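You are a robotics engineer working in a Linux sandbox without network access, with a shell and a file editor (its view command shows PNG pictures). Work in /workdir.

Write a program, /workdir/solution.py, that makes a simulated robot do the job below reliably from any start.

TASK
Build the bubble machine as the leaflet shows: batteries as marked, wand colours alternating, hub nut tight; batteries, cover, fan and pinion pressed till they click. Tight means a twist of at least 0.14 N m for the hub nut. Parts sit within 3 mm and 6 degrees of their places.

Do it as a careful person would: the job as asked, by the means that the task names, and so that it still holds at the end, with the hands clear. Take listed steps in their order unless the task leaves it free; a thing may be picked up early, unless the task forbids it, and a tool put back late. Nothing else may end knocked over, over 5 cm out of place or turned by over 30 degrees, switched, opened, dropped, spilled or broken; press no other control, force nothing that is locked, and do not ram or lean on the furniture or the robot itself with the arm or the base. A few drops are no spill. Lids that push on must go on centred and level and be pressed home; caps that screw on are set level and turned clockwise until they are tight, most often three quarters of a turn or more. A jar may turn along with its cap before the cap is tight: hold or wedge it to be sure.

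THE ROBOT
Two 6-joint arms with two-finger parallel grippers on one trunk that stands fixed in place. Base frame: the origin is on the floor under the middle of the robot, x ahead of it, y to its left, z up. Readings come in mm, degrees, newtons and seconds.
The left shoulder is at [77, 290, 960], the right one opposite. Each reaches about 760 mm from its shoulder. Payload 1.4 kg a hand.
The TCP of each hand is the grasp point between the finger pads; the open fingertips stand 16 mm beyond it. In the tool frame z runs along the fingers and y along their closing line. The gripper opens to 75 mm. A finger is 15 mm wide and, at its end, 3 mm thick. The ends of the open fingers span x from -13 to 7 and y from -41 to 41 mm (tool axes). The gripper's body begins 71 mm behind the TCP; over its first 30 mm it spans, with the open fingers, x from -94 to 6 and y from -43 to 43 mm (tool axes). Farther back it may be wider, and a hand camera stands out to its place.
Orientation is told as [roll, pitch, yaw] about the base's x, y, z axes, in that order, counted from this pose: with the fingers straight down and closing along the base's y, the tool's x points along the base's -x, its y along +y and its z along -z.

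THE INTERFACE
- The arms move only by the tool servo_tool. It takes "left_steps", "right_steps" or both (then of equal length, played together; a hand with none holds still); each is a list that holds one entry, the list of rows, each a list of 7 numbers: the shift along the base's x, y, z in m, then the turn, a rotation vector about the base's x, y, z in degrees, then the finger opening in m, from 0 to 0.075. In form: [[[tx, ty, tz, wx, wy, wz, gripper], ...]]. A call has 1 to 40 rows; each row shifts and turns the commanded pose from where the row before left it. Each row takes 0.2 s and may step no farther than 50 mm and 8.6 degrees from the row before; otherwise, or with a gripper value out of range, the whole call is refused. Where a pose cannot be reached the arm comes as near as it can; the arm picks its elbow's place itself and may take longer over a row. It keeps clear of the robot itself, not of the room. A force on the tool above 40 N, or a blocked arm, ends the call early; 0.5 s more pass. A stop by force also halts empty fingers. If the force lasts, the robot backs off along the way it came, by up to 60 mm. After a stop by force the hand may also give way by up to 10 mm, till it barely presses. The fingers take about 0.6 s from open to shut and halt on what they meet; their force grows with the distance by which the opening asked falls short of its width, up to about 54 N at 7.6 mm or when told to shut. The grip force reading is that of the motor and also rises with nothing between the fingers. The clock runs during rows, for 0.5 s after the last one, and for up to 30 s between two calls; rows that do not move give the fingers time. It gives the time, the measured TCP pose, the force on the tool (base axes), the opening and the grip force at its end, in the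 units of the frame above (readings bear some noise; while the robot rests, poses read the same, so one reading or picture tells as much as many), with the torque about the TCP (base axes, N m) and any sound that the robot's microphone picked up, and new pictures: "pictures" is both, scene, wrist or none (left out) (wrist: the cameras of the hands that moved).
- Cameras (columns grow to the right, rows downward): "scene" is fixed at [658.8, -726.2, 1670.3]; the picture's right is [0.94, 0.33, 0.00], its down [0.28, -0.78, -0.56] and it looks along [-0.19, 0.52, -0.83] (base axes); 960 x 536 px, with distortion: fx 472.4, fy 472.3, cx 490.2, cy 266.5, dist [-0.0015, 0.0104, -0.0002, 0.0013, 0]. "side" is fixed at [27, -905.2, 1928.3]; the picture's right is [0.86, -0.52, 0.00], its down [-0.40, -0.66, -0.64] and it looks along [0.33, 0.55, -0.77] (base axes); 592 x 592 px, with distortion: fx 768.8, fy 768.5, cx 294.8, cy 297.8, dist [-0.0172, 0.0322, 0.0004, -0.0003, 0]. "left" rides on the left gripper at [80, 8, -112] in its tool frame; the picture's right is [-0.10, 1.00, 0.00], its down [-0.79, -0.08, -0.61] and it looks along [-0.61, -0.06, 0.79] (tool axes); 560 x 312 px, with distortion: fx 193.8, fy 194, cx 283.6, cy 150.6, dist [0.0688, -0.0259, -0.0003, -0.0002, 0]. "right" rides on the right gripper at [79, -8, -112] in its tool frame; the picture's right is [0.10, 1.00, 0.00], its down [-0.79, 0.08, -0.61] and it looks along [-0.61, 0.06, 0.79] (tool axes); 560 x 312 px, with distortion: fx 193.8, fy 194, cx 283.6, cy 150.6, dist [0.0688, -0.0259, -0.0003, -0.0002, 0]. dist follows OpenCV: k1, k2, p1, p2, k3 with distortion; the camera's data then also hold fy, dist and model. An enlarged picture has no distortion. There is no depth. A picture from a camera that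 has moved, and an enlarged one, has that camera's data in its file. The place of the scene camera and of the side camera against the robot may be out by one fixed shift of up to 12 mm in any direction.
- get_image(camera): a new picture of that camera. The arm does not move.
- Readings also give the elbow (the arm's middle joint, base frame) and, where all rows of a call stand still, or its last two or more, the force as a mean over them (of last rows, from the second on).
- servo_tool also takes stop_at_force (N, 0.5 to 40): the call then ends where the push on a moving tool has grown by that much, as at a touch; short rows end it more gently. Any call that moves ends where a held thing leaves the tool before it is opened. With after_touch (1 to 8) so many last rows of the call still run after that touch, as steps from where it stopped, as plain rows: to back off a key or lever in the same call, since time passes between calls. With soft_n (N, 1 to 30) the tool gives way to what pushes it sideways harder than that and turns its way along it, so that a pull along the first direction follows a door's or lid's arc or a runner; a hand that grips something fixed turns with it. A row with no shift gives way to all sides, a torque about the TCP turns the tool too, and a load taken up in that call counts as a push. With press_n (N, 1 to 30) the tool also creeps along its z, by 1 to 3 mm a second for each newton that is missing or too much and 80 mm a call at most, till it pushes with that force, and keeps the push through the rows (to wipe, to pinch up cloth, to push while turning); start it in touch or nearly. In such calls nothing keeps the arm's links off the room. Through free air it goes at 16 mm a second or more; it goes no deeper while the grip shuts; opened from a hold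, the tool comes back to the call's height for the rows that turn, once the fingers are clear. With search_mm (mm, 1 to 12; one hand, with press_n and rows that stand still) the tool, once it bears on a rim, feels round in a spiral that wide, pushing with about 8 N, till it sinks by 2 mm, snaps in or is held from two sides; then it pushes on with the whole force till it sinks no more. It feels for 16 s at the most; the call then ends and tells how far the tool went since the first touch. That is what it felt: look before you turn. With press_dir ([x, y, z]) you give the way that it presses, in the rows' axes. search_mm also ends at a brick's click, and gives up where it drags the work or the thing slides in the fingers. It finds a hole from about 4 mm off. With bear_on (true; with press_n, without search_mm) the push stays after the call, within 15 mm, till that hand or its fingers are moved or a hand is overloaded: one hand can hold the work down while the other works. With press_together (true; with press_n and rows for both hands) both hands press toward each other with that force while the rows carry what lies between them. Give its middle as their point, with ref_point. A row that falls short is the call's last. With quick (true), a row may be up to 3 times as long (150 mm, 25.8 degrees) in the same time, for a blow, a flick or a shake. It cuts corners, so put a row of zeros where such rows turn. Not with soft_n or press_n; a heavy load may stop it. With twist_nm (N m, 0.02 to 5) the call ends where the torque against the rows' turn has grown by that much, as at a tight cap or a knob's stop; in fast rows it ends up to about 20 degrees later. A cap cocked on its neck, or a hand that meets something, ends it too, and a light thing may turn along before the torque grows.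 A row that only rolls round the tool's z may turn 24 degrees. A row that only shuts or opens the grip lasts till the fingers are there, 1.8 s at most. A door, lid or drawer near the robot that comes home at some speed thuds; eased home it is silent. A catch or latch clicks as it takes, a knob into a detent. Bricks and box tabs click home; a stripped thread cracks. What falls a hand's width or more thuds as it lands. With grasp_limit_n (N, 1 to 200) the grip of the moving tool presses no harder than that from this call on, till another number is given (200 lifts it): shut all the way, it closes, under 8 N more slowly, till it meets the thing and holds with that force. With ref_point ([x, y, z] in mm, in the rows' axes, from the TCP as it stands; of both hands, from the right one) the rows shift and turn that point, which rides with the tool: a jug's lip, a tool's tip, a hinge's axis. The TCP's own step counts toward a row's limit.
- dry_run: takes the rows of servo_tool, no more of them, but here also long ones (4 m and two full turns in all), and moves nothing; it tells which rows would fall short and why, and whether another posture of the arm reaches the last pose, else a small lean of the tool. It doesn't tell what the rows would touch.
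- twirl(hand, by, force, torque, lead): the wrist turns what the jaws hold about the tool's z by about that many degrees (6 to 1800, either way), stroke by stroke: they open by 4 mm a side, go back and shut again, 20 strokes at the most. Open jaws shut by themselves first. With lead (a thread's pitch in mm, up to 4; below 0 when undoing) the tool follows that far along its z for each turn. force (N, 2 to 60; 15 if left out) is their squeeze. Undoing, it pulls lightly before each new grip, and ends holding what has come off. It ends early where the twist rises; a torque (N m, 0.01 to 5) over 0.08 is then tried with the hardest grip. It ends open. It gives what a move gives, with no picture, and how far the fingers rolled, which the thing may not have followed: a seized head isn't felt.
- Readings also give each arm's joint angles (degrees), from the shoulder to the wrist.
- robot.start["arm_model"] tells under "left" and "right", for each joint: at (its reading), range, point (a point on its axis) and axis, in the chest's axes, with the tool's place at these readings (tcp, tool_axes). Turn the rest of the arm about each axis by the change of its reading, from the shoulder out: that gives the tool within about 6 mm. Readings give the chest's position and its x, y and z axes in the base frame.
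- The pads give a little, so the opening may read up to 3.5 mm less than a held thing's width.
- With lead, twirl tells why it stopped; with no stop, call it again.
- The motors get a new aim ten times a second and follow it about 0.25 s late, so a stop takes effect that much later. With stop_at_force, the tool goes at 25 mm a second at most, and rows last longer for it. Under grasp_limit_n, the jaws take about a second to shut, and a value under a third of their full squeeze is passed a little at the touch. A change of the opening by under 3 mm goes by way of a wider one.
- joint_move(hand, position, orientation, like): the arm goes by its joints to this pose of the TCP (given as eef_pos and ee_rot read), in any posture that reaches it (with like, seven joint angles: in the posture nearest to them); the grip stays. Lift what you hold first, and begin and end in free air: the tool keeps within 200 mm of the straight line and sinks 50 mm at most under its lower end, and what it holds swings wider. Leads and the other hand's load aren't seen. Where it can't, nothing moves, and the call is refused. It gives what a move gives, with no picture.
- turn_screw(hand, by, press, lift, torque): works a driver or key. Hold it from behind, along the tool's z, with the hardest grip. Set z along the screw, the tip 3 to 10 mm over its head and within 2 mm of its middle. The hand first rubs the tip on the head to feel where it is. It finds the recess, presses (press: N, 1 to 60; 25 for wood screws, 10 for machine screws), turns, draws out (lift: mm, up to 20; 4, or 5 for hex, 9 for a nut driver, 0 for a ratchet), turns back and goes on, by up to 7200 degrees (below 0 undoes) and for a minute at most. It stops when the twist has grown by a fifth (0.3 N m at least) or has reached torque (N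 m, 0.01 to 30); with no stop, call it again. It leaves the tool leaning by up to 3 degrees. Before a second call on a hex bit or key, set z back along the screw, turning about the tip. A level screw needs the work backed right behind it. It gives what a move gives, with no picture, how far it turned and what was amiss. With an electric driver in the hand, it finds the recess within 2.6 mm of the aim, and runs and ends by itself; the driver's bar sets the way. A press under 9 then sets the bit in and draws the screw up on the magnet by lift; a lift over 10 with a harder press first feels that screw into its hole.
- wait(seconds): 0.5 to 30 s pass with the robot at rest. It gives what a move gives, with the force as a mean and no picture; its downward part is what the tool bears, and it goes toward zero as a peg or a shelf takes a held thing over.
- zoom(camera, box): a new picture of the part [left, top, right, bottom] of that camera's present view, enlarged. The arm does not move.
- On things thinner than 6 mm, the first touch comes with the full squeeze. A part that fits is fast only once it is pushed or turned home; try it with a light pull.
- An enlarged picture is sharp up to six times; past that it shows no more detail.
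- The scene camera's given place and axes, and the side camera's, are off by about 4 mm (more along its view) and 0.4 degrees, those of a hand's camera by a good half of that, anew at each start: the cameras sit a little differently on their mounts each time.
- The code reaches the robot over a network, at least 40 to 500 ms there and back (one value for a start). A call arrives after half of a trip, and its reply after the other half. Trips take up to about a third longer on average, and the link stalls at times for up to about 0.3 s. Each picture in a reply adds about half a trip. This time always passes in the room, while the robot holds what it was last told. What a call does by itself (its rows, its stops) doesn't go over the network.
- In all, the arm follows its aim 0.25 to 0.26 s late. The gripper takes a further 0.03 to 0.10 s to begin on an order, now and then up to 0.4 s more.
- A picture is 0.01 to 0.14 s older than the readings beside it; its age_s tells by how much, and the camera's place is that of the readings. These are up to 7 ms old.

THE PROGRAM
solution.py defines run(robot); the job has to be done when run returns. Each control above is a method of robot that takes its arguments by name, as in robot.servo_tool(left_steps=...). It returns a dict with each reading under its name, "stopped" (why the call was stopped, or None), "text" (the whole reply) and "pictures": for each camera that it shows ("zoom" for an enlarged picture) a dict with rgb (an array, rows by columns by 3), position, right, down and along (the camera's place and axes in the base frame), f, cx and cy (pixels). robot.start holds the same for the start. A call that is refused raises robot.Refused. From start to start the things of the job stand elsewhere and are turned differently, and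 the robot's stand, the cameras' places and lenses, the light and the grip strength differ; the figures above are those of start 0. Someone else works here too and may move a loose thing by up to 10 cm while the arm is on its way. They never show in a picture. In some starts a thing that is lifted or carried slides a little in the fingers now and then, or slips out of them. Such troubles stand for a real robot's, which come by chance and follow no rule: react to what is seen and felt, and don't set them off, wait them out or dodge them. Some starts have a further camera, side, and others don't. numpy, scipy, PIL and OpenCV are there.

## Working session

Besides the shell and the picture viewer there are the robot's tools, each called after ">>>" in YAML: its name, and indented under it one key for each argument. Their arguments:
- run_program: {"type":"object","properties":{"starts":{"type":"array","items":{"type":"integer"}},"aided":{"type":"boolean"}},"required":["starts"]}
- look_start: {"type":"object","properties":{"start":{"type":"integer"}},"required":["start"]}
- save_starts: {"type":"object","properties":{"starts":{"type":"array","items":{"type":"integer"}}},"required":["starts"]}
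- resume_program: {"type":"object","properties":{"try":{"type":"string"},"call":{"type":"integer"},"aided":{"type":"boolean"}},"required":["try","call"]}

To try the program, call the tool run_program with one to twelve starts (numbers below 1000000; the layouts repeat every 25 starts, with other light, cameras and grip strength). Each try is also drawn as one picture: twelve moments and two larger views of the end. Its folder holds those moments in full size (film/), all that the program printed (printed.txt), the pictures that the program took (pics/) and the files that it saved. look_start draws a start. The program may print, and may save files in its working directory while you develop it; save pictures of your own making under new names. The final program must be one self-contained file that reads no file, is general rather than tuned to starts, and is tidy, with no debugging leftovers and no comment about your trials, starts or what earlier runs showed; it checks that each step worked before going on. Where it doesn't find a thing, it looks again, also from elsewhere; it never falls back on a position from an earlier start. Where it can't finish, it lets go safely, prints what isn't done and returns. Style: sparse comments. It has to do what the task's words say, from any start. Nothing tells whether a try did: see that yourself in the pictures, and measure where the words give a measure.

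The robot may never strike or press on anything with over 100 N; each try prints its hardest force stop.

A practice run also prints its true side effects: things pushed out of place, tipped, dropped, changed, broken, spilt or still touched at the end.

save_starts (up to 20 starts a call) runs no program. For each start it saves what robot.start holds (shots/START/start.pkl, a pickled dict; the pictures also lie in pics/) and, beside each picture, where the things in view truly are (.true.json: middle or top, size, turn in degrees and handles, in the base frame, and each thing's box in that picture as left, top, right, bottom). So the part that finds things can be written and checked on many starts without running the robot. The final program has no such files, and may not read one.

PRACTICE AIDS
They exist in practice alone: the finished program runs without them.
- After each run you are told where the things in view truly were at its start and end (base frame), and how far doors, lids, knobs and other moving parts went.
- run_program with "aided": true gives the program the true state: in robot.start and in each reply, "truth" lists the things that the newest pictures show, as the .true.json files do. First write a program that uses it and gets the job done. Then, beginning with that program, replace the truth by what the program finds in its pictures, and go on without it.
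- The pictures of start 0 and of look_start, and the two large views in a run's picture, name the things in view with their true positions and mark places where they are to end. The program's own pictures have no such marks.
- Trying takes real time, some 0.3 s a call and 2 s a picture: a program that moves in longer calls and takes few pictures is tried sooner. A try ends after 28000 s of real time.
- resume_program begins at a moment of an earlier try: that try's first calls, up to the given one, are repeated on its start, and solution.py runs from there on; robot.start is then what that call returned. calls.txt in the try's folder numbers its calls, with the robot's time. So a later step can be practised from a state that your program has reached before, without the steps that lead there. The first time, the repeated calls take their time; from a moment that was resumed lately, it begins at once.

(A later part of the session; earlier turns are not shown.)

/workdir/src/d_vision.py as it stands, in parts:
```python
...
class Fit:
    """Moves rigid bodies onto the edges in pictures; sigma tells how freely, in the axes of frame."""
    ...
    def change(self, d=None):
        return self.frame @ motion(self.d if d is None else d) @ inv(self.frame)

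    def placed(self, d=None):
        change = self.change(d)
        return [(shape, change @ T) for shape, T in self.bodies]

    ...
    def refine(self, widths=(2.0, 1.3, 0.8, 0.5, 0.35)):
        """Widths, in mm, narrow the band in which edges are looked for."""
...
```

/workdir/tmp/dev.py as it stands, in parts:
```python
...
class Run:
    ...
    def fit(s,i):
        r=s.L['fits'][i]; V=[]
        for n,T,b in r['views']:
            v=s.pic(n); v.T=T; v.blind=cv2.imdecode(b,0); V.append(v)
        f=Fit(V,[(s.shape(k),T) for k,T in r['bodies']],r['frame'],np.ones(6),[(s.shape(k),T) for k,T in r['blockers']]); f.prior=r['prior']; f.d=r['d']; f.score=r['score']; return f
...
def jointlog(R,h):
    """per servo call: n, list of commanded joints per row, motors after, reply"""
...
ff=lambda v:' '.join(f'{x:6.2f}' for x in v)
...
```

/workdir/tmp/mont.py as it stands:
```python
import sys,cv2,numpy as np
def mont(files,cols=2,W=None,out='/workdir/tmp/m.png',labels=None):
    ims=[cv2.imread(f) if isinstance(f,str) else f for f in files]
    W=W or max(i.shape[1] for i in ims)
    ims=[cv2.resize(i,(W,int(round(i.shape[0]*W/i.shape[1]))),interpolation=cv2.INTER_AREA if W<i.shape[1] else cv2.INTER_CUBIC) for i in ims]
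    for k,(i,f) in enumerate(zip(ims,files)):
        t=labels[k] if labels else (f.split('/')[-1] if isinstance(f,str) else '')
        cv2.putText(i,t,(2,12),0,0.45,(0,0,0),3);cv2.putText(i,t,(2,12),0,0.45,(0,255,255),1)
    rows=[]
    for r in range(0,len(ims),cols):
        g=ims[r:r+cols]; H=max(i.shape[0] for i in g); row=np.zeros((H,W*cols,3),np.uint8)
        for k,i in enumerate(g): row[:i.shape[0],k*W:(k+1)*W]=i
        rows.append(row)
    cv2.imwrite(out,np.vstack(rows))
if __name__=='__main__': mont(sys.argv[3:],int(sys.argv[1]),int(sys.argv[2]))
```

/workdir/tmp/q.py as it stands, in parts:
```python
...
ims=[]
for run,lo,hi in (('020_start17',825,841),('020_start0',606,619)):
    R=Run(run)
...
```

View /workdir/runs/020_start2/film.png

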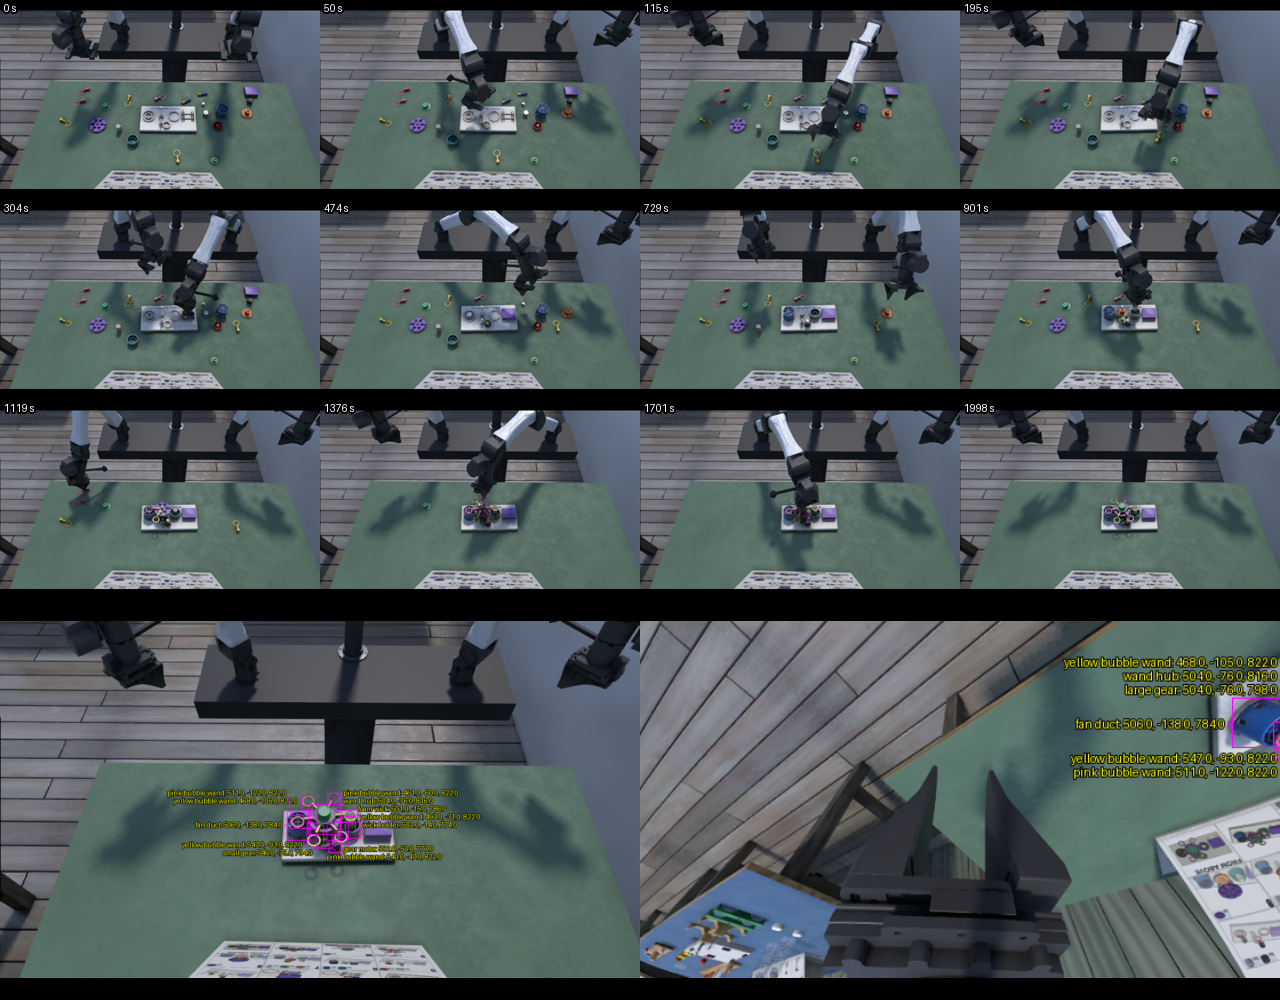

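```bash
cd /workdir && cat runs/020_start2/printed.txt | tail -5; cat tmp/dev.py; cat ins.py; cat rg.sh
```

```text
calls 1156 sim 1998 wall 3173 cpu 262
import glob,json,pickle,sys,time,os
sys.path.insert(0,'/workdir/tmp')
for _f in sorted(glob.glob('/workdir/src/[a-y]_*.py')): exec(compile(open(_f).read(),_f,'exec'))
from mont import mont
np.set_printoptions(precision=2,suppress=True,linewidth=170)
def loadpic(f):
    f=f[:-4] if f.endswith('.png') else f
    c=json.load(open(f+'.json')); c['rgb']=cv2.imread(f+'.png')[:,:,::-1]; return c
def load(f): return View(loadpic(f))
def draw(view,bodies,blockers=(),k=2,crop=None,col=(0,0,255)):
    im=cv2.resize(view.rgb[:,:,::-1],None,fx=k,fy=k,interpolation=cv2.INTER_CUBIC)
    b=cv2.resize(view.blind,None,fx=k,fy=k,interpolation=cv2.INTER_NEAREST)
    cv2.drawContours(im,cv2.findContours(b,cv2.RETR_LIST,cv2.CHAIN_APPROX_NONE)[0],-1,(255,128,0),1)
    if not bodies: return im
    p,t=outline(view,bodies,blockers); u=(view.project(p)+.5)*k-.5
    for x,y in u: cv2.circle(im,(int(x*16),int(y*16)),12,col,-1,cv2.LINE_AA,4)
    if crop and len(u):
        c=(u.min(0)+u.max(0))/2; r=int((u.max(0)-u.min(0)).max()/2*crop)+4
        im=cv2.getRectSubPix(im,(2*r,2*r),(float(c[0]),float(c[1])))
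    return im
def shapefit(make,par,obs,fixed=(),its=(1.5,1.0,0.7,0.5,0.4,0.35,0.35),psig=3.0):
    """obs: list of dict(views,T,frame,sigma)"""
    names=[n for n in par if n not in fixed]; p0=dict(par)
    fits=[Fit(o['views'],[(make(par),o['T'])],o.get('frame',o['T']),o['sigma']) for o in obs]
    for f,o in zip(fits,obs): f.d=o.get('d',np.zeros(6)).copy()
    for w in its:
        S=make(par); Sp=[make({**par,n:par[n]+1e-4}) for n in names]
        H=np.eye(len(names))/psig**2; g=-np.array([par[n]-p0[n] for n in names])/psig**2
        for f,o in zip(fits,obs):
            f.bodies=[(S,o['T'])]; f.refine((w,)); T=f.placed()[0][1]; rows=[]
            for v in f.views:
                eye=carry(inv(T),pos(v.T)); p,t=S.edges(eye); P=carry(T,p)
                keep=v.shows(v.project(P))&~S.hides(p,eye)
                if keep.sum()<5: continue
                P=P[keep];px,nr=trace(v,P,t[keep]@T[:3,:3].T); sc=v.scale(P); band=np.hypot(w*sc,.7)
                off,cl=nearest_edges(v.tensor(),px,nr,band); wt=cl*np.exp(-.5*(off/band)**2)/(6*(.09+(.15*sc)**2))
                J=[]
                for s2 in Sp:
                    p2=s2.edges(eye)[0]
                    J.append(((v.project(carry(T,p2[keep]))-px)*nr).sum(1)/1e-4 if len(p2)==len(p) else np.zeros(len(px)))
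                rows.append(np.c_[f._slopes(v,P,px,nr),np.array(J).T,off,wt])
            if not rows: continue
            rows=np.vstack(rows);A=rows[:,:-2];N=A.T@(A*rows[:,-1:]);b=A.T@(rows[:,-2]*rows[:,-1]);N[:6,:6]+=f.prior;b[:6]-=f.prior@f.d
            X=N[6:,:6]@inv(N[:6,:6]);H+=N[6:,6:]-X@N[:6,6:];g+=b[6:]-X@b[:6]
        dp=np.linalg.solve(H,g)
        for n,x in zip(names,dp): par[n]+=x
    S=make(par)
    for f,o in zip(fits,obs): f.bodies=[(S,o['T'])]; f.refine((.5,.35))
    print(' '.join(f'{n}={par[n]:.2f}({s:.2f})' for n,s in zip(names,np.sqrt(np.diag(inv(H))))),'scores',np.array([f.score for f in fits]))
    return fits
if os.path.exists('/workdir/tmp/m.png'): os.remove('/workdir/tmp/m.png')
def piclist(run): return [f for f in sorted(glob.glob(run+'/pics/*.png'),key=lambda f:int(os.path.basename(f).split('_')[0])) if '/000_' not in f]
def readpose(st,h):
    T=shift(*st[h+'_eef_pos']);T[:3,:3]=Rotation.from_euler('xyz',st[h+'_ee_rot'],degrees=True).as_matrix();return T@DOWN
def plot(series,size=(300,200),title=''):
    im=np.full((size[1],size[0],3),255,np.uint8);A=np.vstack(series);lo,hi=A.min(0),A.max(0)+1e-9
    for s,c in zip(series,[(0,0,0),(0,0,255),(255,0,0),(0,150,0),(200,0,200),(0,160,200),(150,150,0)]*3):
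        u=((np.array(s)-lo)/(hi-lo)*[size[0]-10,-(size[1]-24)]+[5,size[1]-5]).astype(np.int32);cv2.polylines(im,[u],False,c,1,cv2.LINE_AA)
        for x in u: cv2.circle(im,tuple(int(k) for k in x),1,c,-1)
    cv2.putText(im,f'{title} x{lo[0]:.1f}..{hi[0]:.1f} y{lo[1]:.2f}..{hi[1]:.2f}',(2,12),0,.4,(0,0,0));return im
def truthpose(t):
    T=shift(*t['centre'][:2],t['foot_top_z'][0])@rz(t['yaw'])
    if t['name']=='battery': return shift(*t['centre'])@rz(t['yaw'])@ry(90)
    if 'bubble' in t['name']: return T@shift(-25)
    return T
def truth(n): return [(t['name'],truthpose(t)) for t in json.load(open(glob.glob(f'/workdir/shots/{n}/pics/*scene.true.json')[0]))['things']]
KN={k.name:k for k in KINDS};KN['yellow bubble wand']=YELLOW;KN['pink bubble wand']=PINK
SHAPES={n:k.shape for n,k in KN.items()}
KN['base']=BASE
def log(*a): pass
class Run:
    def __init__(s,name):
        s.dir=glob.glob(f'/workdir/runs/{name}')[0]; s.L=pickle.load(open(s.dir+'/log.pkl','rb'))
        s.files=dict(zip([c[0] for c in s.L['calls'] if c[1] in('zoom','get_image')][::-1],piclist(s.dir)[::-1]))
    def pic(s,n): return load(s.files[n])
    def shape(s,k): return FINGERS if k[0]=='fingers' else (KN[k[0]].detail if k[1] else KN[k[0]].shape)
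    def fit(s,i):
        r=s.L['fits'][i]; V=[]
        for n,T,b in r['views']:
            v=s.pic(n); v.T=T; v.blind=cv2.imdecode(b,0); V.append(v)
        f=Fit(V,[(s.shape(k),T) for k,T in r['bodies']],r['frame'],np.ones(6),[(s.shape(k),T) for k,T in r['blockers']]); f.prior=r['prior']; f.d=r['d']; f.score=r['score']; return f
    def show(s,i,**k):
        f=s.fit(i); out=[draw(v,f.placed(),f.blockers,**k) for v in f.views]
        for im in out: cv2.putText(im,str(i),(5,im.shape[0]//12),0,im.shape[0]/400,(255,255,255),max(1,im.shape[0]//250))
        return out
    def state(s,n=None): return pickle.loads(s.L['states'][n or max(s.L['states'])])
def jointlog(R,h):
    """per servo call: n, list of commanded joints per row, motors after, reply"""
    n=int(R.dir.split('start')[1]); st=R.L.get('start') or pickle.load(open(f'/workdir/shots/{n}/start.pkl','rb'))
    T=readpose(st,h); out=[]
    for k,name,a,r in R.L['calls']:
        if name=='servo_tool' and h+'_steps' in a:
            Q=[]
            for row in a[h+'_steps'][0]:
                T=moved(T,np.r_[np.array(row[:3])*1000,row[3:6]]); Q.append(joints(h,T))
            out.append((k,np.array(Q),joints(h,readpose(r,h)),r))
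            if r['stopped']: T=readpose(r,h)
    return out
def canon(h,q):
    s=1 if h=='right' else -1
    return np.array([s*q[0],q[1],q[3],q[4],-s*(q[5]-90),-s*q[6]])
ff=lambda v:' '.join(f'{x:6.2f}' for x in v)
def obs(R,name,tags=('measure',),sigma=(2,2,1.5,.4,.4,0)):
    o=[]
    for i,r in enumerate(R.L['fits']):
        if r['tag'] in tags and r['bodies'][0][0][0]==name:
            f=R.fit(i); o.append(dict(views=f.views,T=f.placed()[0][1],sigma=sigma))
    return o
import sys,re,glob,math
for d in sorted(glob.glob(f'/workdir/runs/{sys.argv[1]}')):
    out=[];on=False
    for l in open(d+'/log.txt'):
        m=re.match(r'\[(\d+) \d+s\] (\w+) (.*)',l)
        if not m: continue
        n,tag,rest=m.groups()
        if tag=='PLAN':
            on=re.match(sys.argv[2]+r' \[',rest) and 'array' in rest
            if on:
                q=[float(x) for x in re.findall(r'array\(\[(.*?)\]',rest)[-1].split(',')]; a=math.radians(q[0]); out.append(f"\n{d.split('start')[1]}@{n} {rest.split(' [')[0]} J3={q[2]:.0f}:")
        elif on and tag in('lower','press','seated','RESULT','hover'):
            v=[float(x) for x in rest.split('[')[1].split(']')[0].split()]
            r,t=v[0]*math.cos(a)+v[1]*math.sin(a),-v[0]*math.sin(a)+v[1]*math.cos(a)
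            if tag=='lower' and len(sys.argv)>3 and v[2]>float(sys.argv[3]): continue
            out.append({'lower':'','press':'F'+rest.split()[0]+':','seated':'S','RESULT':'R','hover':'H'}[tag]+f'{v[2]:.1f}({r:.1f},{t:.1f})')
        elif on and tag=='PECK': out.append('|')
        elif on and 'snap' in rest: out.append('*')
    print(' '.join(out),end='')
print()
#!/bin/bash
# rg.sh run from to [width] [exclude]
awk -v a=$2 -v b=$3 '{n=substr($1,2)+0; if(n>=a&&n<=b)print}' /workdir/runs/$1/log.txt | grep -vE "SAID stops so far: [0-9]+(, the hardest at [0-9]+ N)?$|${5:-pick miss}" | sed 's/ sd\[.*//; s/np.float64//g; s/array//g; s/  */ /g; s/\[ /[/g; s/^\[\([0-9]*\) [0-9]*s\]/\1/; s/score //; s/\(\.[0-9]\)[0-9]\([] ]\)\([^n]\)/\1\2\3/g' | cut -c1-${4:-130}
```

```bash
cd /workdir/tmp && cat > w1.py <<'E'
from dev import *
for name in ('020_start11','020_start17'):
    R=Run(name)
    idx=[i for i,r in enumerate(R.L['fits']) if r['tag']=='locate' and sum('wand' in b[0][0] for b in r['bodies'])>=3 and r['bodies'][0][0][0]=='base' and len(r['bodies'])>14]
    for i in idx[::14]:
        f=R.fit(i); names=[b[0][0] for b in R.L['fits'][i]['bodies']]
        P=f.placed()
        still=[b for b,n in zip(P,names) if 'wand' not in n]; wheel=[b for b,n in zip(P,names) if 'wand' in n]
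        a=Fit(f.views,still,f.frame,np.repeat((2,.4),3),list(f.blockers)+wheel).refine((1.2,.8,.5,.35))
        wheel=[(s,a.change()@T) for s,T in wheel]
        t=time.time()
        best=[]
        for y in range(-24,25,6):
            w=Fit(f.views,wheel,wheel[0][1],[.4,.4,0,0,0,30],list(f.blockers)); w.d[5]=y; w.refine((2,1,.5,.35)); best.append((w.score,w.d,w.count))
        b=max(best,key=lambda x:x[0])
        print(name[-2:],i,R.L['fits'][i]['n'],len(f.views),f'all {f.score:.2f} still {a.score:.2f} n{a.count} d{a.d[:3]} wheel {b[0]:.2f} n{b[2]} d{b[1][[0,1,5]]} t{time.time()-t:.1f}')
E
python w1.py
```

```text
11 263 501 1 all 0.46 still 0.44 n923 d[0.59 0.47 0.2 ] wheel 0.52 n652 d[-0.02 -0.32  0.14] t0.2
11 437 765 1 all 0.48 still 0.59 n1291 d[ 0.2   0.14 -0.03] wheel 0.40 n759 d[-0.63 -0.    1.3 ] t0.4
11 467 805 1 all 0.46 still 0.65 n479 d[ 0.09 -0.68  0.42] wheel 0.34 n514 d[-0.45 -0.43  3.79] t0.4
11 497 841 1 all 0.36 still 0.46 n746 d[-0.88  0.29  1.77] wheel 0.40 n972 d[ 1.29  0.93 -0.9 ] t0.5
11 522 866 1 all 0.37 still 0.34 n117 d[ 1.52 -3.59 -0.73] wheel 0.37 n871 d[0.69 1.51 0.23] t0.5
11 543 952 1 all 0.36 still 0.44 n610 d[-0.4   0.95  0.15] wheel 0.26 n428 d[ 0.35 -0.44  1.25] t0.2
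11 561 982 1 all 0.71 still 0.72 n187 d[-0.04  0.22  0.47] wheel 0.00 n0 d[  0.   0. -24.] t0.0
17 356 638 2 all 0.52 still 0.58 n933 d[ 0.4  -0.77 -0.11] wheel 0.52 n1282 d[ 0.16  0.97 -0.35] t0.7
17 406 739 1 all 0.37 still 0.52 n992 d[-0.12  0.43  1.27] wheel 0.50 n988 d[-0.82 -0.07  3.85] t0.5
17 441 796 1 all 0.35 still 0.46 n917 d[-0.35  1.05 -1.5 ] wheel 0.42 n481 d[-0.59 -2.09 -2.4 ] t0.4
17 469 829 1 all 0.33 still 0.42 n687 d[ 2.13 -5.6   4.91] wheel 0.26 n940 d[-0.51 -0.99  0.11] t0.4
17 489 844 1 all 0.28 still 0.42 n727 d[-0.62 -0.38 -0.91] wheel 0.26 n611 d[-0.06 -1.13  5.19] t0.2
17 512 911 1 all 0.00 still 0.00 n0 d[0. 0. 0.] wheel 0.00 n0 d[  0.   0. -24.] t0.0
```

```bash
cd /workdir && python ins.py '020_start[0125]*' '(battery|cover|fan|pinion)' -5 | cut -c1-150 | grep -v "start8" | head -48
```

```text
0@48 battery J3=66: F5:3.5(-0.4,-0.5) * F10:-2.4(-1.3,-0.7) S-0.4(0.2,0.0) R-0.3(0.0,-0.0) 
0@82 battery J3=72: F5:2.7(-0.5,-0.3) * F10:-2.0(-1.3,-0.6) S-0.5(-0.1,-0.6) R-0.2(-0.1,-0.1) 
0@116 cover J3=67: * F5:-0.1(-0.8,-0.0) S0.3(-0.3,0.1) R0.5(-0.1,0.1) 
0@215 pinion J3=62: F5:8.8(6.3,-1.1) | * F5:-0.8(-1.6,-1.0) S0.5(-1.2,-0.1) R0.3(-0.0,-0.0) 
0@257 fan J3=55: * F5:-1.9(-0.4,-0.5) S0.2(0.3,0.1) R0.8(0.3,0.1)
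1@47 battery J3=69: F5:3.8(-0.4,0.0) * F10:-1.8(-1.3,0.1) S-0.1(0.1,-0.4) R-0.2(0.1,-0.2) 
1@83 battery J3=74: F5:9.3(-0.6,1.4) F10:2.5(-0.6,-0.5) F15:-0.0(-1.1,-0.8) * F20:-6.9(-1.6,-1.3) S-0.2(0.0,0.1) R-0.2(0.1,0.1) 
1@119 cover J3=76: * F5:-0.3(-1.0,0.8) S0.5(-0.4,0.5) R0.6(-0.4,0.5)
11@54 battery J3=76: F5:1.6(-0.4,-0.4) * F10:-3.3(-1.4,-1.0) S-0.1(0.1,-0.4) R0.1(-0.3,-0.2) 
11@89 battery J3=69: 
11@93 battery J3=68: F5:1.1(0.0,-0.3) * F10:-4.4(-0.6,-0.5) S-0.2(-0.1,0.1) R-0.1(-0.0,0.1) 
11@129 cover J3=65: * F5:-0.8(-0.4,-0.2) S0.5(-0.4,0.5) R0.3(-0.4,0.4) 
11@227 pinion J3=57: F5:8.8(2.9,-0.6) | * F5:-0.6(-2.0,-0.4) S0.8(-1.2,0.0) R0.3(0.0,0.1) 
11@265 fan J3=52: F5:4.8(3.7,-1.1) F10:2.8(2.9,-1.2) 
11@312 fan J3=94: * F5:-1.2(-0.6,0.4) S-0.1(0.1,-0.1) R0.0(0.1,-0.1)
17@48 battery J3=70: F5:2.4(-0.4,-0.3) * F10:-3.7(-1.7,-1.1) S-0.7(0.2,-0.6) R-0.2(-0.0,-0.2) 
17@83 battery J3=80: F5:2.0(-0.5,-0.6) * F10:-3.2(-1.8,-1.1) S0.0(-0.2,-0.2) R0.2(0.0,0.1) 
17@120 cover J3=62: * F5:-0.8(-1.0,0.7) S0.3(-0.3,0.5) R0.5(-0.4,0.4) 
17@224 pinion J3=65: * F5:-1.7(-3.3,-1.1) S0.8(-2.0,-0.2) R0.2(0.1,0.0) 
17@253 fan J3=121: * F5:-0.6(-2.9,0.2) S0.4(-0.8,0.0) R1.1(-0.6,0.0)
18@58 battery J3=59: F5:1.9(-0.6,-0.4) * F10:-3.0(-1.8,-0.4) S-0.2(-0.0,-0.1) R-0.0(-0.1,0.0) 
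18@93 battery J3=70: F5:2.6(-0.4,0.0) * F10:-2.0(-1.6,-0.4) S-0.1(-0.2,-0.1) R-0.0(-0.0,0.1) 
18@129 cover J3=61: * F5:-0.8(-1.0,-1.0) S0.3(-0.4,0.1) R2.5(-0.3,-0.1) 
18@241 pinion J3=55: F5:7.5(2.8,-0.0) F10:5.3(2.1,-1.0) 
18@279 pinion J3=67:
2@108 battery J3=67: F5:1.5(-0.3,-0.9) * F10:-3.9(-1.3,-1.4) S-0.4(-0.3,-0.3) R-0.2(0.0,0.0) 
2@142 battery J3=80: F5:2.5(-0.6,-1.1) * F10:-2.9(-1.9,-1.4) S-0.3(0.0,-0.6) R-0.1(-0.2,-0.1) 
2@176 cover J3=71: * F5:-0.5(-1.1,-0.7) S0.3(-0.4,0.1) R2.1(-0.5,0.3) 
2@276 pinion J3=64: * F5:-0.1(-1.8,0.6) S1.5(-2.4,0.6) R1.6(-2.2,0.5) R0.8(-2.5,-0.2) R1.1(-1.8,0.6) 
2@323 fan J3=46: 
2@332 fan J3=56: * F5:-0.9(-1.8,-1.0) S0.2(-0.6,-0.4) R2.1(-0.2,-0.3)
5@47 battery J3=60: F5:3.8(-0.8,0.0) * F10:-1.6(-2.0,0.4) S-0.5(0.1,0.2) R-0.3(-0.1,0.1) 
5@81 battery J3=76: F5:4.4(-1.1,-0.1) * F10:-1.2(-2.5,-0.1) S-0.1(-0.3,0.0) R0.0(-0.2,0.1) 
5@118 cover J3=59: F5:15.4(1.8,-0.5) | F5:4.7(-2.6,3.0) * F10:-2.6(-2.8,4.6) S1.5(-1.1,3.5) R1.2(0.7,-0.6) 
5@224 pinion J3=69: F5:10.0(2.9,0.4) | F5:9.6(3.5,-0.5) | * F5:-0.0(-3.7,0.1) S0.7(-0.7,0.1) R0.4(-0.4,0.1) 
5@271 fan J3=78: 
5@294 fan J3=78: * F5:-0.8(-1.0,-0.1) S0.3(-0.2,0.2) R0.3(-0.2,0.1)
```

```bash
cd /workdir && python ins.py '020_start[0235]' '(pinion|large gear)' | cut -c1-560; python ins.py '020_start18' '(pinion)'; python ins.py '020_start5' '(fan duct|wand hub)' | cut -c1-500
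```

```text
0@215 pinion J3=62: 16.3(0.9,-0.3) 10.6(-0.5,-0.6) 10.6(1.7,-0.3) 9.8(5.9,-0.3) F5:8.8(6.3,-1.1) | 13.3(0.7,-0.6) 9.3(-0.1,0.5) 3.5(-1.1,-0.3) 2.1(1.1,-0.2) * F5:-0.8(-1.6,-1.0) S0.5(-1.2,-0.1) R0.3(-0.0,-0.0) 
0@373 large gear J3=73: 59.7(-1.3,-0.3) 52.0(-2.1,-0.3) 46.0(-0.8,-0.3) 44.3(-0.4,-0.2) F5:29.0(-3.0,-0.6) F9:6.1(-5.6,-0.8) | 59.9(-1.3,0.0) 57.4(-1.1,0.0) 57.0(-1.0,-0.1) 56.3(-1.3,0.0) F5:39.3(-4.5,-0.2) F9:14.6(-6.1,-0.6) | 62.0(-0.1,-1.7) 55.9(-1.2,-0.8) 49.9(-0.5,-0.2) 38.8(-0.7,-0.8) 29.7(-0.3,-0.7) 21.1(-0.6,-0.7) 13.2(-0.5,-0.9) 5.0(-0.2,-1.0) -1.0(-0.1,-0.9) F5:-2.0(-1.2,-1.2) S-0.1(0.5,-0.1) R0.3(0.5,-0.3)
2@276 pinion J3=64: 12.6(-1.1,-0.2) 6.1(-2.0,0.1) 2.0(-0.7,0.0) * 0.6(-1.1,0.4) F5:-0.1(-1.8,0.6) S1.5(-2.4,0.6) R1.6(-2.2,0.5) R0.8(-2.5,-0.2) R1.1(-1.8,0.6) 
2@438 large gear J3=65: 57.5(-0.1,0.2) 56.4(0.3,-0.5) 55.6(-0.4,-0.5) F5:42.0(-3.2,-1.2) F9:16.7(-6.6,-2.0) | 59.2(-2.3,-0.3) 56.0(-1.9,-0.5) 55.1(-1.6,-0.6) F5:38.5(-4.3,-1.5) F9:11.3(-8.3,-2.2) | 61.9(1.4,-0.6) 56.9(1.9,-0.4) 56.2(0.9,-0.4) F5:42.6(-2.2,-1.1) F9:16.7(-4.8,-2.2) | 58.2(-1.6,-0.2) 58.5(1.3,-0.3) 57.4(3.1,-0.1) 57.1(6.2,-0.1) F5:56.0(5.3,-0.2) | 59.3(0.2,-0.1) 58.8(-2.6,0.0) 55.8(-0.7,-0.7) 42.5(-0.1,0.1) 37.5(-0.2,-0.0) 30.0(0.4,-0.1) 20.4(-0.0,-0.0) 10.8(-0.1,-0.1) 2.5(0.1,0.1) -0.6(1.0,0.3) F5:-2.0(-0.7,-1.3) S-0.4(0.4,0.0) R0.0(0.1,0.
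3@231 pinion J3=63: 16.6(1.1,-0.7) 10.9(1.0,-0.1) 11.3(2.1,-0.2) 11.0(3.7,-0.0) F5:9.6(2.7,-0.3) | 13.4(0.3,0.5) 11.1(1.4,-0.4) 11.1(2.3,0.2) F5:9.7(1.3,0.5) | 9.5(0.5,-0.4) 9.5(0.8,-0.3) 9.2(2.0,-0.5) 9.1(3.9,-0.2) F5:7.3(3.8,-0.5) F10:5.7(3.2,-0.4) 4.3(-8.7,-1.1) 3.1(-7.4,-0.5) 2.4(-6.2,0.1) 
3@286 pinion J3=63: 
3@380 pinion J3=63: 
3@387 pinion J3=64: 
3@394 pinion J3=64: 
3@489 pinion J3=63: 
3@560 pinion J3=63: 
3@655 pinion J3=63: 
3@750 pinion J3=63: 
3@845 pinion J3=63: 
3@940 pinion J3=63: 
3@1035 pinion J3=63:
5@224 pinion J3=69: 11.2(0.5,0.2) 11.0(0.6,0.2) 10.4(3.4,0.0) F5:10.0(2.9,0.4) | 11.1(3.0,-0.2) 10.8(3.9,-0.5) F5:9.6(3.5,-0.5) | 13.8(-1.7,-0.1) 9.8(0.0,-0.1) 10.1(-0.2,-0.5) 8.7(-0.3,-0.3) * F5:-0.0(-3.7,0.1) S0.7(-0.7,0.1) R0.4(-0.4,0.1) 
5@469 large gear J3=54: 58.4(1.5,-0.3) 56.4(1.4,-0.4) F5:36.2(-2.7,0.4) F9:7.7(-8.1,0.5) | 44.0(-4.2,-0.2) 43.9(-4.2,-0.2) F5:23.9(-7.6,0.3) -1.6(-0.8,1.1) -2.2(0.5,0.6) -2.1(0.8,0.7) 
5@511 large gear J3=84: 62.0(0.3,0.1) 60.7(0.3,0.3) 58.4(2.0,0.1) 58.4(2.2,0.2) F5:58.2(1.3,0.2) | 65.3(0.7,-0.6) 59.5(-1.1,-0.1) 57.7(0.4,-0.3) 52.9(-1.1,-0.1) 45.6(-1.0,-0.0) 35.2(-0.6,-0.1) 26.1(-1.4,-0.0) 14.7(-0.9,0.0) 8.8(-0.7,0.1) 0.0(-0.7,0.0) 0.1(-0.7,0.1) F5:-0.1(-1.5,-0.3) S-0.0(0.1,-0.1) R-0.1(0.2,-0.0)

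18@241 pinion J3=55: 15.1(1.2,-0.3) 11.7(2.0,-0.6) 9.4(3.6,-0.1) F5:7.5(2.8,-0.0) F10:5.3(2.1,-1.0) 4.0(-8.3,-1.9) 3.3(-7.4,-2.2) 
18@279 pinion J3=67:

5@362 fan duct J3=126: 36.4(-1.3,-1.8) 32.8(-1.3,-0.9) 24.4(-1.3,0.1) 15.6(-0.9,0.1) 6.2(-0.4,-0.0) 2.8(0.6,-0.2) 2.5(1.5,-0.2) F5:1.9(0.2,-0.6) F9:1.0(-1.1,-0.6) S2.0(0.3,-0.2) | 41.4(1.4,-0.9) 36.2(0.9,-0.4) 31.7(-0.5,-0.1) 23.5(-0.2,-0.3) 14.0(-0.6,0.0) 4.8(-0.2,-0.2) 2.0(0.8,-0.3) F5:1.0(-0.6,-0.7) S2.1(-0.9,-0.2) | 43.3(-0.1,1.9) 40.4(0.6,0.1) 38.6(0.3,-0.2) 38.3(0.6,-0.1) F5:21.6(-13.0,-0.4) F9:11.9(-20.1,-0.2) | 41.8(-0.4,-1.4) 40.9(3.2,-1.3) 40.0(5.2,-0.8) 40.1(7.9,-0.4) F5:39.3(7.1,-0.6
5@650 wand hub J3=116: 29.9(-0.8,0.1) 29.5(-0.7,-0.2) F5:21.9(-3.4,0.3) F9:-0.3(-16.5,2.6) S2.4(-9.8,-0.1) | 34.3(-0.3,-0.1) 34.2(1.3,0.3) 34.1(4.8,0.5) F5:33.2(4.0,0.7) | 28.0(-1.0,-0.4) 21.3(-1.0,-0.1) 13.7(-0.9,-0.1) 5.2(-1.2,0.0) -0.4(-0.2,-0.1) -0.5(0.2,0.1) F5:-1.1(-1.5,0.2) S0.0(0.3,-0.1) R-0.3(-0.7,0.3)
```

```bash
cd /workdir && ./rg.sh 020_start5 836 912 120 'pick miss|locate|measure|base' | head -70
```

```text
836 RESULT yellow wand [1.4 0.4 -0.1 0.7 -0.9 1.1] #441 0.47 n516 d[0.0 -0.2 0.7 -0.6 0.1 0.47]
836 PLAN yellow wand [('right', 32.4, (13.7), ([-30., 67., 54., 33., 4., 7.]), ([22., 34., 96., 27., -15., -25.]))]
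849 gripped 31.5 32.4 [0.4 -0.0 -0.28]
853 slid? #448 0.68 n356 d[-0.5 0.0 0.3 -0.3 -0.2 -0.16]
853 in hand yellow wand #449 0.68 n355 d[-0.5 0.0 0.2 -0.2 -0.2 -0.12]
858 in hand yellow wand #453 0.57 n510 d[-0.0 0.1 0.1 0.4 0.2 0.1 ]
858 parent #454 0.44 n274 d[0.5 0.3 0. -0. -0. 0.96]
858 aim [-3. -0.1 15.7 0.0 0.5 -0.6] [0.3 -0.2 0.4 ]
860 in hand yellow wand #456 0.68 n355 d[-0.0 -0.0 0.0 -0.4 -0.1 -0.15]
860 parent #457 0.50 n121 d[-0.1 0.2 0. -0. -0. 0.34]
861 lower 7.7 [-1.2 -0.0 6.7 0.1 0.0 -0.2] [0.5 0.1 -0.1]
862 lower 4.2 [-0.5 0.4 3.8 0.1 -0.0 -0.2 ] [0.8 0.2 0.7]
863 lower -4.0 [0.7 0.7 -0.6 0.2 -0.2 -0.2] [0.7 0.6 1.9]
864 press 5 [-0. 0.7 -1.2 0.2 -0.0 -0.2] [0.1 -0.0 5.0] [-0.0 -0.0 0.02]
867 in hand yellow wand #460 0.60 n419 d[-0.8 0.1 1.4 -0.6 -0.4 -0.41]
867 parent #461 0.30 n257 d[0.7 0.0 -0. -0. 0. 0.92]
867 seated [1.9 0.0 -1.0 0.2 -0.9 -0.1] [-1.7 -0.4 3.54]
871 RESULT yellow wand [1.4 -0.6 -0.8 -0.3 0.2 -1.2] #464 0.63 n522 d[-0.7 0.4 0.1 1.1 0.7 -1.16]
871 PLAN pink wand [('right', 5, (8.3), ([-10., 26., 126., 18., 5., 23.]), ([20., 39., 83., 53., -13., -53.]))]
883 gripped 3.9 5 [0.4 -0.2 -0.22]
886 slid? #472 0.59 n211 d[0.6 -0.0 1.0 0.1 1.7 0.25]
886 in hand pink wand #473 0.59 n208 d[0.7 -0.0 0.9 0.0 1.4 0.23]
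890 in hand pink wand #476 0.54 n302 d[0.3 -0.1 -0.7 0.1 -0.5 0.33]
890 parent #477 0.47 n301 d[-0.1 -0.0 0. -0. 0. -1. ]
890 aim [0.6 2.8 17.0 -0.1 -0.0 0.5] [0.0 -0.4 0.58]
892 in hand pink wand #479 0.58 n205 d[-0.2 -0. 0.5 0.1 0.3 0.04]
892 parent #480 0.54 n160 d[0.1 -0.3 0. 0. 0. -0.32]
893 lower 10.7 [2.0 1.3 12.2 0.4 -0.2 -0.0] [2.6 -0.3 -0.5]
894 lower 7.2 [2.5 1.2 8.5 0.4 -0.3 -0.0] [0.1 -0.6 0.9]
895 lower 3.7 [-0.0 0.0 3.2 0.3 -0.0 -0.1] [-1.1 -0.1 0.6]
896 lower -4.0 [0.1 0.0 -1.6 0.2 0.1 -0.0] [0.1 -0.2 2.6]
897 press 5 [-0.5 0.1 -2.0 0.2 0.3 -0.1] [-1.0 -0.1 5.3] [-0.1 -0.1 -0.01]
900 in hand pink wand #485 0.61 n278 d[-0.1 -0.0 0.3 0.1 -1.2 0.29]
900 parent #486 0.33 n300 d[-0.5 1.0 0. -0. -0. -1.5 ]
900 seated [1.4 -1.5 -1.2 -0.4 -0.7 1.0] [1.0 0.1 3.88]
904 RESULT pink wand [1.0 -3.6 -1.1 -2.2 -1.2 1.2] #491 0.21 n282 d[-0.9 1.8 0.0 1.1 1.5 0.19]
908 RESULT pink wand [0.2 -2.1 -0.4 3.2 -1.9 7.6] #496 0.47 n329 d[0.5 1.1 0.8 -3.6 -1.2 6.62]
912 RESULT pink wand [1.3 -1.6 -0.7 3.2 -6.8 1.9] #501 0.23 n328 d[-0.0 0.1 0.5 -6.6 2.6 0.86]
912 SETBACK it does not sit right
```

```bash
cd /workdir && ./rg.sh 020_start17 653 697 135 'base' | head -64; ./rg.sh 020_start11 565 579 135 'pick miss|base'
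```

```text
653 locate left 1 #369 0.40 n1265 d[-0.5 0.7 0.0 -0. -0.2 -0.04]
653 RESULT pink wand [0.4 -0.2 -0.1 0.0 -0.1 -0.2] #370 0.56 n416 d[-0.5 -0.0 1.8 0.3 0.0 0.49]
653 PLAN yellow wand [('right', 32.4, (33.2), ([-4., 82., 35., 7., 15., 11.]), ([13., 57., 61., 75., 53., 107.]))]
655 locate right 4 #371 0.60 n59 d[5.7 -3.2 2.1 -0.7 -0.5 0.18]
656 measure yellow wand #372 0.76 n195 d[1.4 0.4 -0.9 -0.2 0.2 -0.31]
656 pick miss [11.2 -1.8 -95.8] [2.3 0.0 -0.07]
658 measure yellow wand #373 0.71 n325 d[-1.3 0.5 -1.5 -0. 0.3 -3.24]
658 pick miss [4.4 -0.2 -8. ] [2.3 0.7 0.3]
660 measure yellow wand #374 0.68 n313 d[0.6 0.3 -2.7 -0.0 0.3 -0.63]
660 pick miss [-1.2 1.7 -13.8 ] [-4.4 1. 1.8]
661 pick miss [10.0 -1.9 8.8] [3.3 -0.5 -1.4]
662 pick miss [6.6 -1.0 4.7] [5.4 0.4 -0.9]
663 pick miss [0.3 -0.1 -7.9] [-1.6 0.4 -0.1]
664 pick miss [5.4 -0.5 6.6] [1.1 -0.6 0.7]
665 pick miss [1.1 0.1 -8.8] [4. 0.1 -0.7]
667 measure yellow wand #375 0.77 n343 d[-1.5 0.2 2.8 0.3 -0.3 0.98]
667 pick miss [2.9 -0.3 3.2] [3. -0.5 0.6]
668 pick miss [-7.7 -0.6 -16.5] [-4.2 -0.4 1.3]
669 pick miss [2.6 -1.0 9.0] [1.7 0.1 1.7]
670 pick miss [2.3 -0.2 4.5] [-0.6 0.4 -0.5]
671 pick miss [-0.2 -0.2 1.6] [3.5 0.4 -0.7]
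672 gripped 0.4 32.4 [0.6 0.1 -0.07]
672 SETBACK the grip missed
674 BASE MOVED 3.17
676 locate right 4 #377 0.57 n174 d[2.6 -0.9 2.1 -0.6 -0.6 0.3 ]
677 PLAN yellow wand [('right', 32.4, (37.0), ([-3., 85., 28., 10., 12., 9.]), ([13., 56., 62., 73., 52., 107.]))]
679 locate right 4 #378 0.61 n199 d[2.9 -1.2 0.6 -0.5 -0.4 0.49]
680 measure yellow wand #379 0.74 n430 d[1.0 0.2 -0.6 -0.0 0.5 -0.01]
680 pick miss [7.0 -1.2 -60.0] [-4.1 0.1 0.19]
682 measure yellow wand #380 0.70 n380 d[5.3 0.0 -2.8 0.0 0.2 0.58]
682 pick miss [6.6 -0.3 -17.0] [-3.8 -0.1 0.7]
684 measure yellow wand #381 0.69 n325 d[0.0 0.0 0.0 -0.2 0.0 -0.12]
684 pick miss [5. 0.3 -10.2] [-3.8 -0.1 1.3]
685 pick miss [9. -0.5 2.4] [0.7 -0.5 0. ]
686 pick miss [13.5 -0.9 4.7] [-14.7 0.1 3.3]
687 pick miss [12.8 -1.1 6.2] [-13.6 0.8 2.6]
688 pick miss [12.4 -0.5 6.5] [-14.5 0. 4.1]
689 pick miss [11.9 -0.8 5.9] [-11.3 1.4 2.6]
691 measure yellow wand #382 0.78 n309 d[-3.3 -0.1 1.4 0.5 -0.2 -0. ]
691 pick miss [9.5 -1.3 8.2] [-20.4 0.2 6.2]
692 pick miss [7.4 -0.1 7.7] [-6. -0.4 1.4]
693 pick miss [1.8 0.1 -6.6] [-3.3 0.7 1.2]
694 pick miss [2.0 -0.0 -3.7] [0.4 -0.2 -0.5]
695 pick miss [10.0 -0.1 3.7] [-9.5 0.4 1.1]
696 pick miss [2.6 -0.2 -6.2] [-4.9 0.5 0.8]
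697 SETBACK the hand does not get to it
565 locate left 1 #302 0.34 n967 d[0.0 -0.0 0.0 0.0 0.0 -0.01]
565 locate left 9 #303 0.34 n959 d[0.0 -0.0 0.0 0.0 0.0 -0. ]
565 RESULT wand hub [-1.0 -0.2 -0.3 -0.7 -0.4 0.4] #304 0.50 n865 d[-0.9 0.6 0.0 -0.6 -0.2 0.24]
565 PLAN yellow wand [('right', 12, (11.7), ([-23., 19., 137., 12., -2., -16.]), ([20., 44., 75., 54., -10., -51.]))]
567 locate right 4 #305 0.45 n429 d[-1.7 -1.8 -0.6 -0.9 0.1 0.06]
568 measure yellow wand #306 0.75 n348 d[0.1 -0.1 -0.5 0.0 -0.0 -0.13]
570 measure yellow wand #307 0.74 n360 d[-0.4 0.3 0.0 -0.0 0.2 -0.01]
572 measure yellow wand #308 0.73 n358 d[0.3 0.4 -0.6 0.0 0.0 0.05]
574 measure yellow wand #309 0.70 n356 d[-0.1 0.0 0.1 -0.1 -0.0 -0.06]
575 gripped 11.1 12 [0.1 -0.5 1.2 ]
578 slid? #311 0.64 n212 d[-1.9 0.0 0.0 0.0 -0.1 -0.43]
578 in hand yellow wand #312 0.56 n212 d[-2.0 0.1 -0.7 0.2 3. -0.54]
578 SETBACK it sits badly in the fingers
```

```bash
cd /workdir/tmp && cat > j1.py <<'E'
from dev import *
R=Run('020_start17')
prev=None
for k,Q,m,r in jointlog(R,'right'):
    if 654<k<672: print(k,len(Q),'aim',ff(Q[-1][1:4]),'| motors',ff(m[1:4]),'| moved',ff((m-prev)[1:4]),'| lead',ff((Q[-1]-m)[1:4]))
    prev=m
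E
python j1.py
```

```text
657 11 aim  85.39  24.87  13.33 | motors  84.72  26.52  12.60 | moved   9.34   1.18 -10.37 | lead   0.66  -1.65   0.73
659 2 aim  87.56  22.88  12.58 | motors  85.24  25.68  11.18 | moved   0.52  -0.84  -1.41 | lead   2.32  -2.79   1.39
661 3 aim  83.92  29.05   9.24 | motors  85.22  28.84  11.00 | moved  -0.02   3.17  -0.18 | lead  -1.31   0.21  -1.76
662 3 aim  83.92  29.08   9.20 | motors  84.95  29.23   9.75 | moved  -0.28   0.39  -1.25 | lead  -1.03  -0.15  -0.55
663 2 aim  85.60  27.93   9.78 | motors  84.59  28.30   9.29 | moved  -0.36  -0.93  -0.47 | lead   1.02  -0.37   0.49
664 2 aim  85.38  29.25   9.31 | motors  85.33  29.17   9.02 | moved   0.75   0.87  -0.27 | lead   0.05   0.08   0.29
665 2 aim  83.95  28.30   9.82 | motors  85.18  26.44  11.17 | moved  -0.15  -2.73   2.15 | lead  -1.23   1.87  -1.34
666 2 aim  83.96  28.97   9.25 | motors  84.91  28.76   9.65 | moved  -0.27   2.33  -1.51 | lead  -0.94   0.21  -0.40
668 2 aim  87.22  24.11  11.99 | motors  86.46  22.87  11.49 | moved   1.55  -5.89   1.84 | lead   0.76   1.23   0.50
669 3 aim  87.11  25.03  11.82 | motors  87.71  24.02  12.12 | moved   1.25   1.14   0.63 | lead  -0.60   1.01  -0.30
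670 3 aim  85.76  24.92  11.41 | motors  87.00  24.53  12.22 | moved  -0.71   0.51   0.09 | lead  -1.24   0.39  -0.80
671 2 aim  85.68  24.95  11.32 | motors  86.93  24.59  11.39 | moved  -0.07   0.07  -0.82 | lead  -1.25   0.36  -0.08
```

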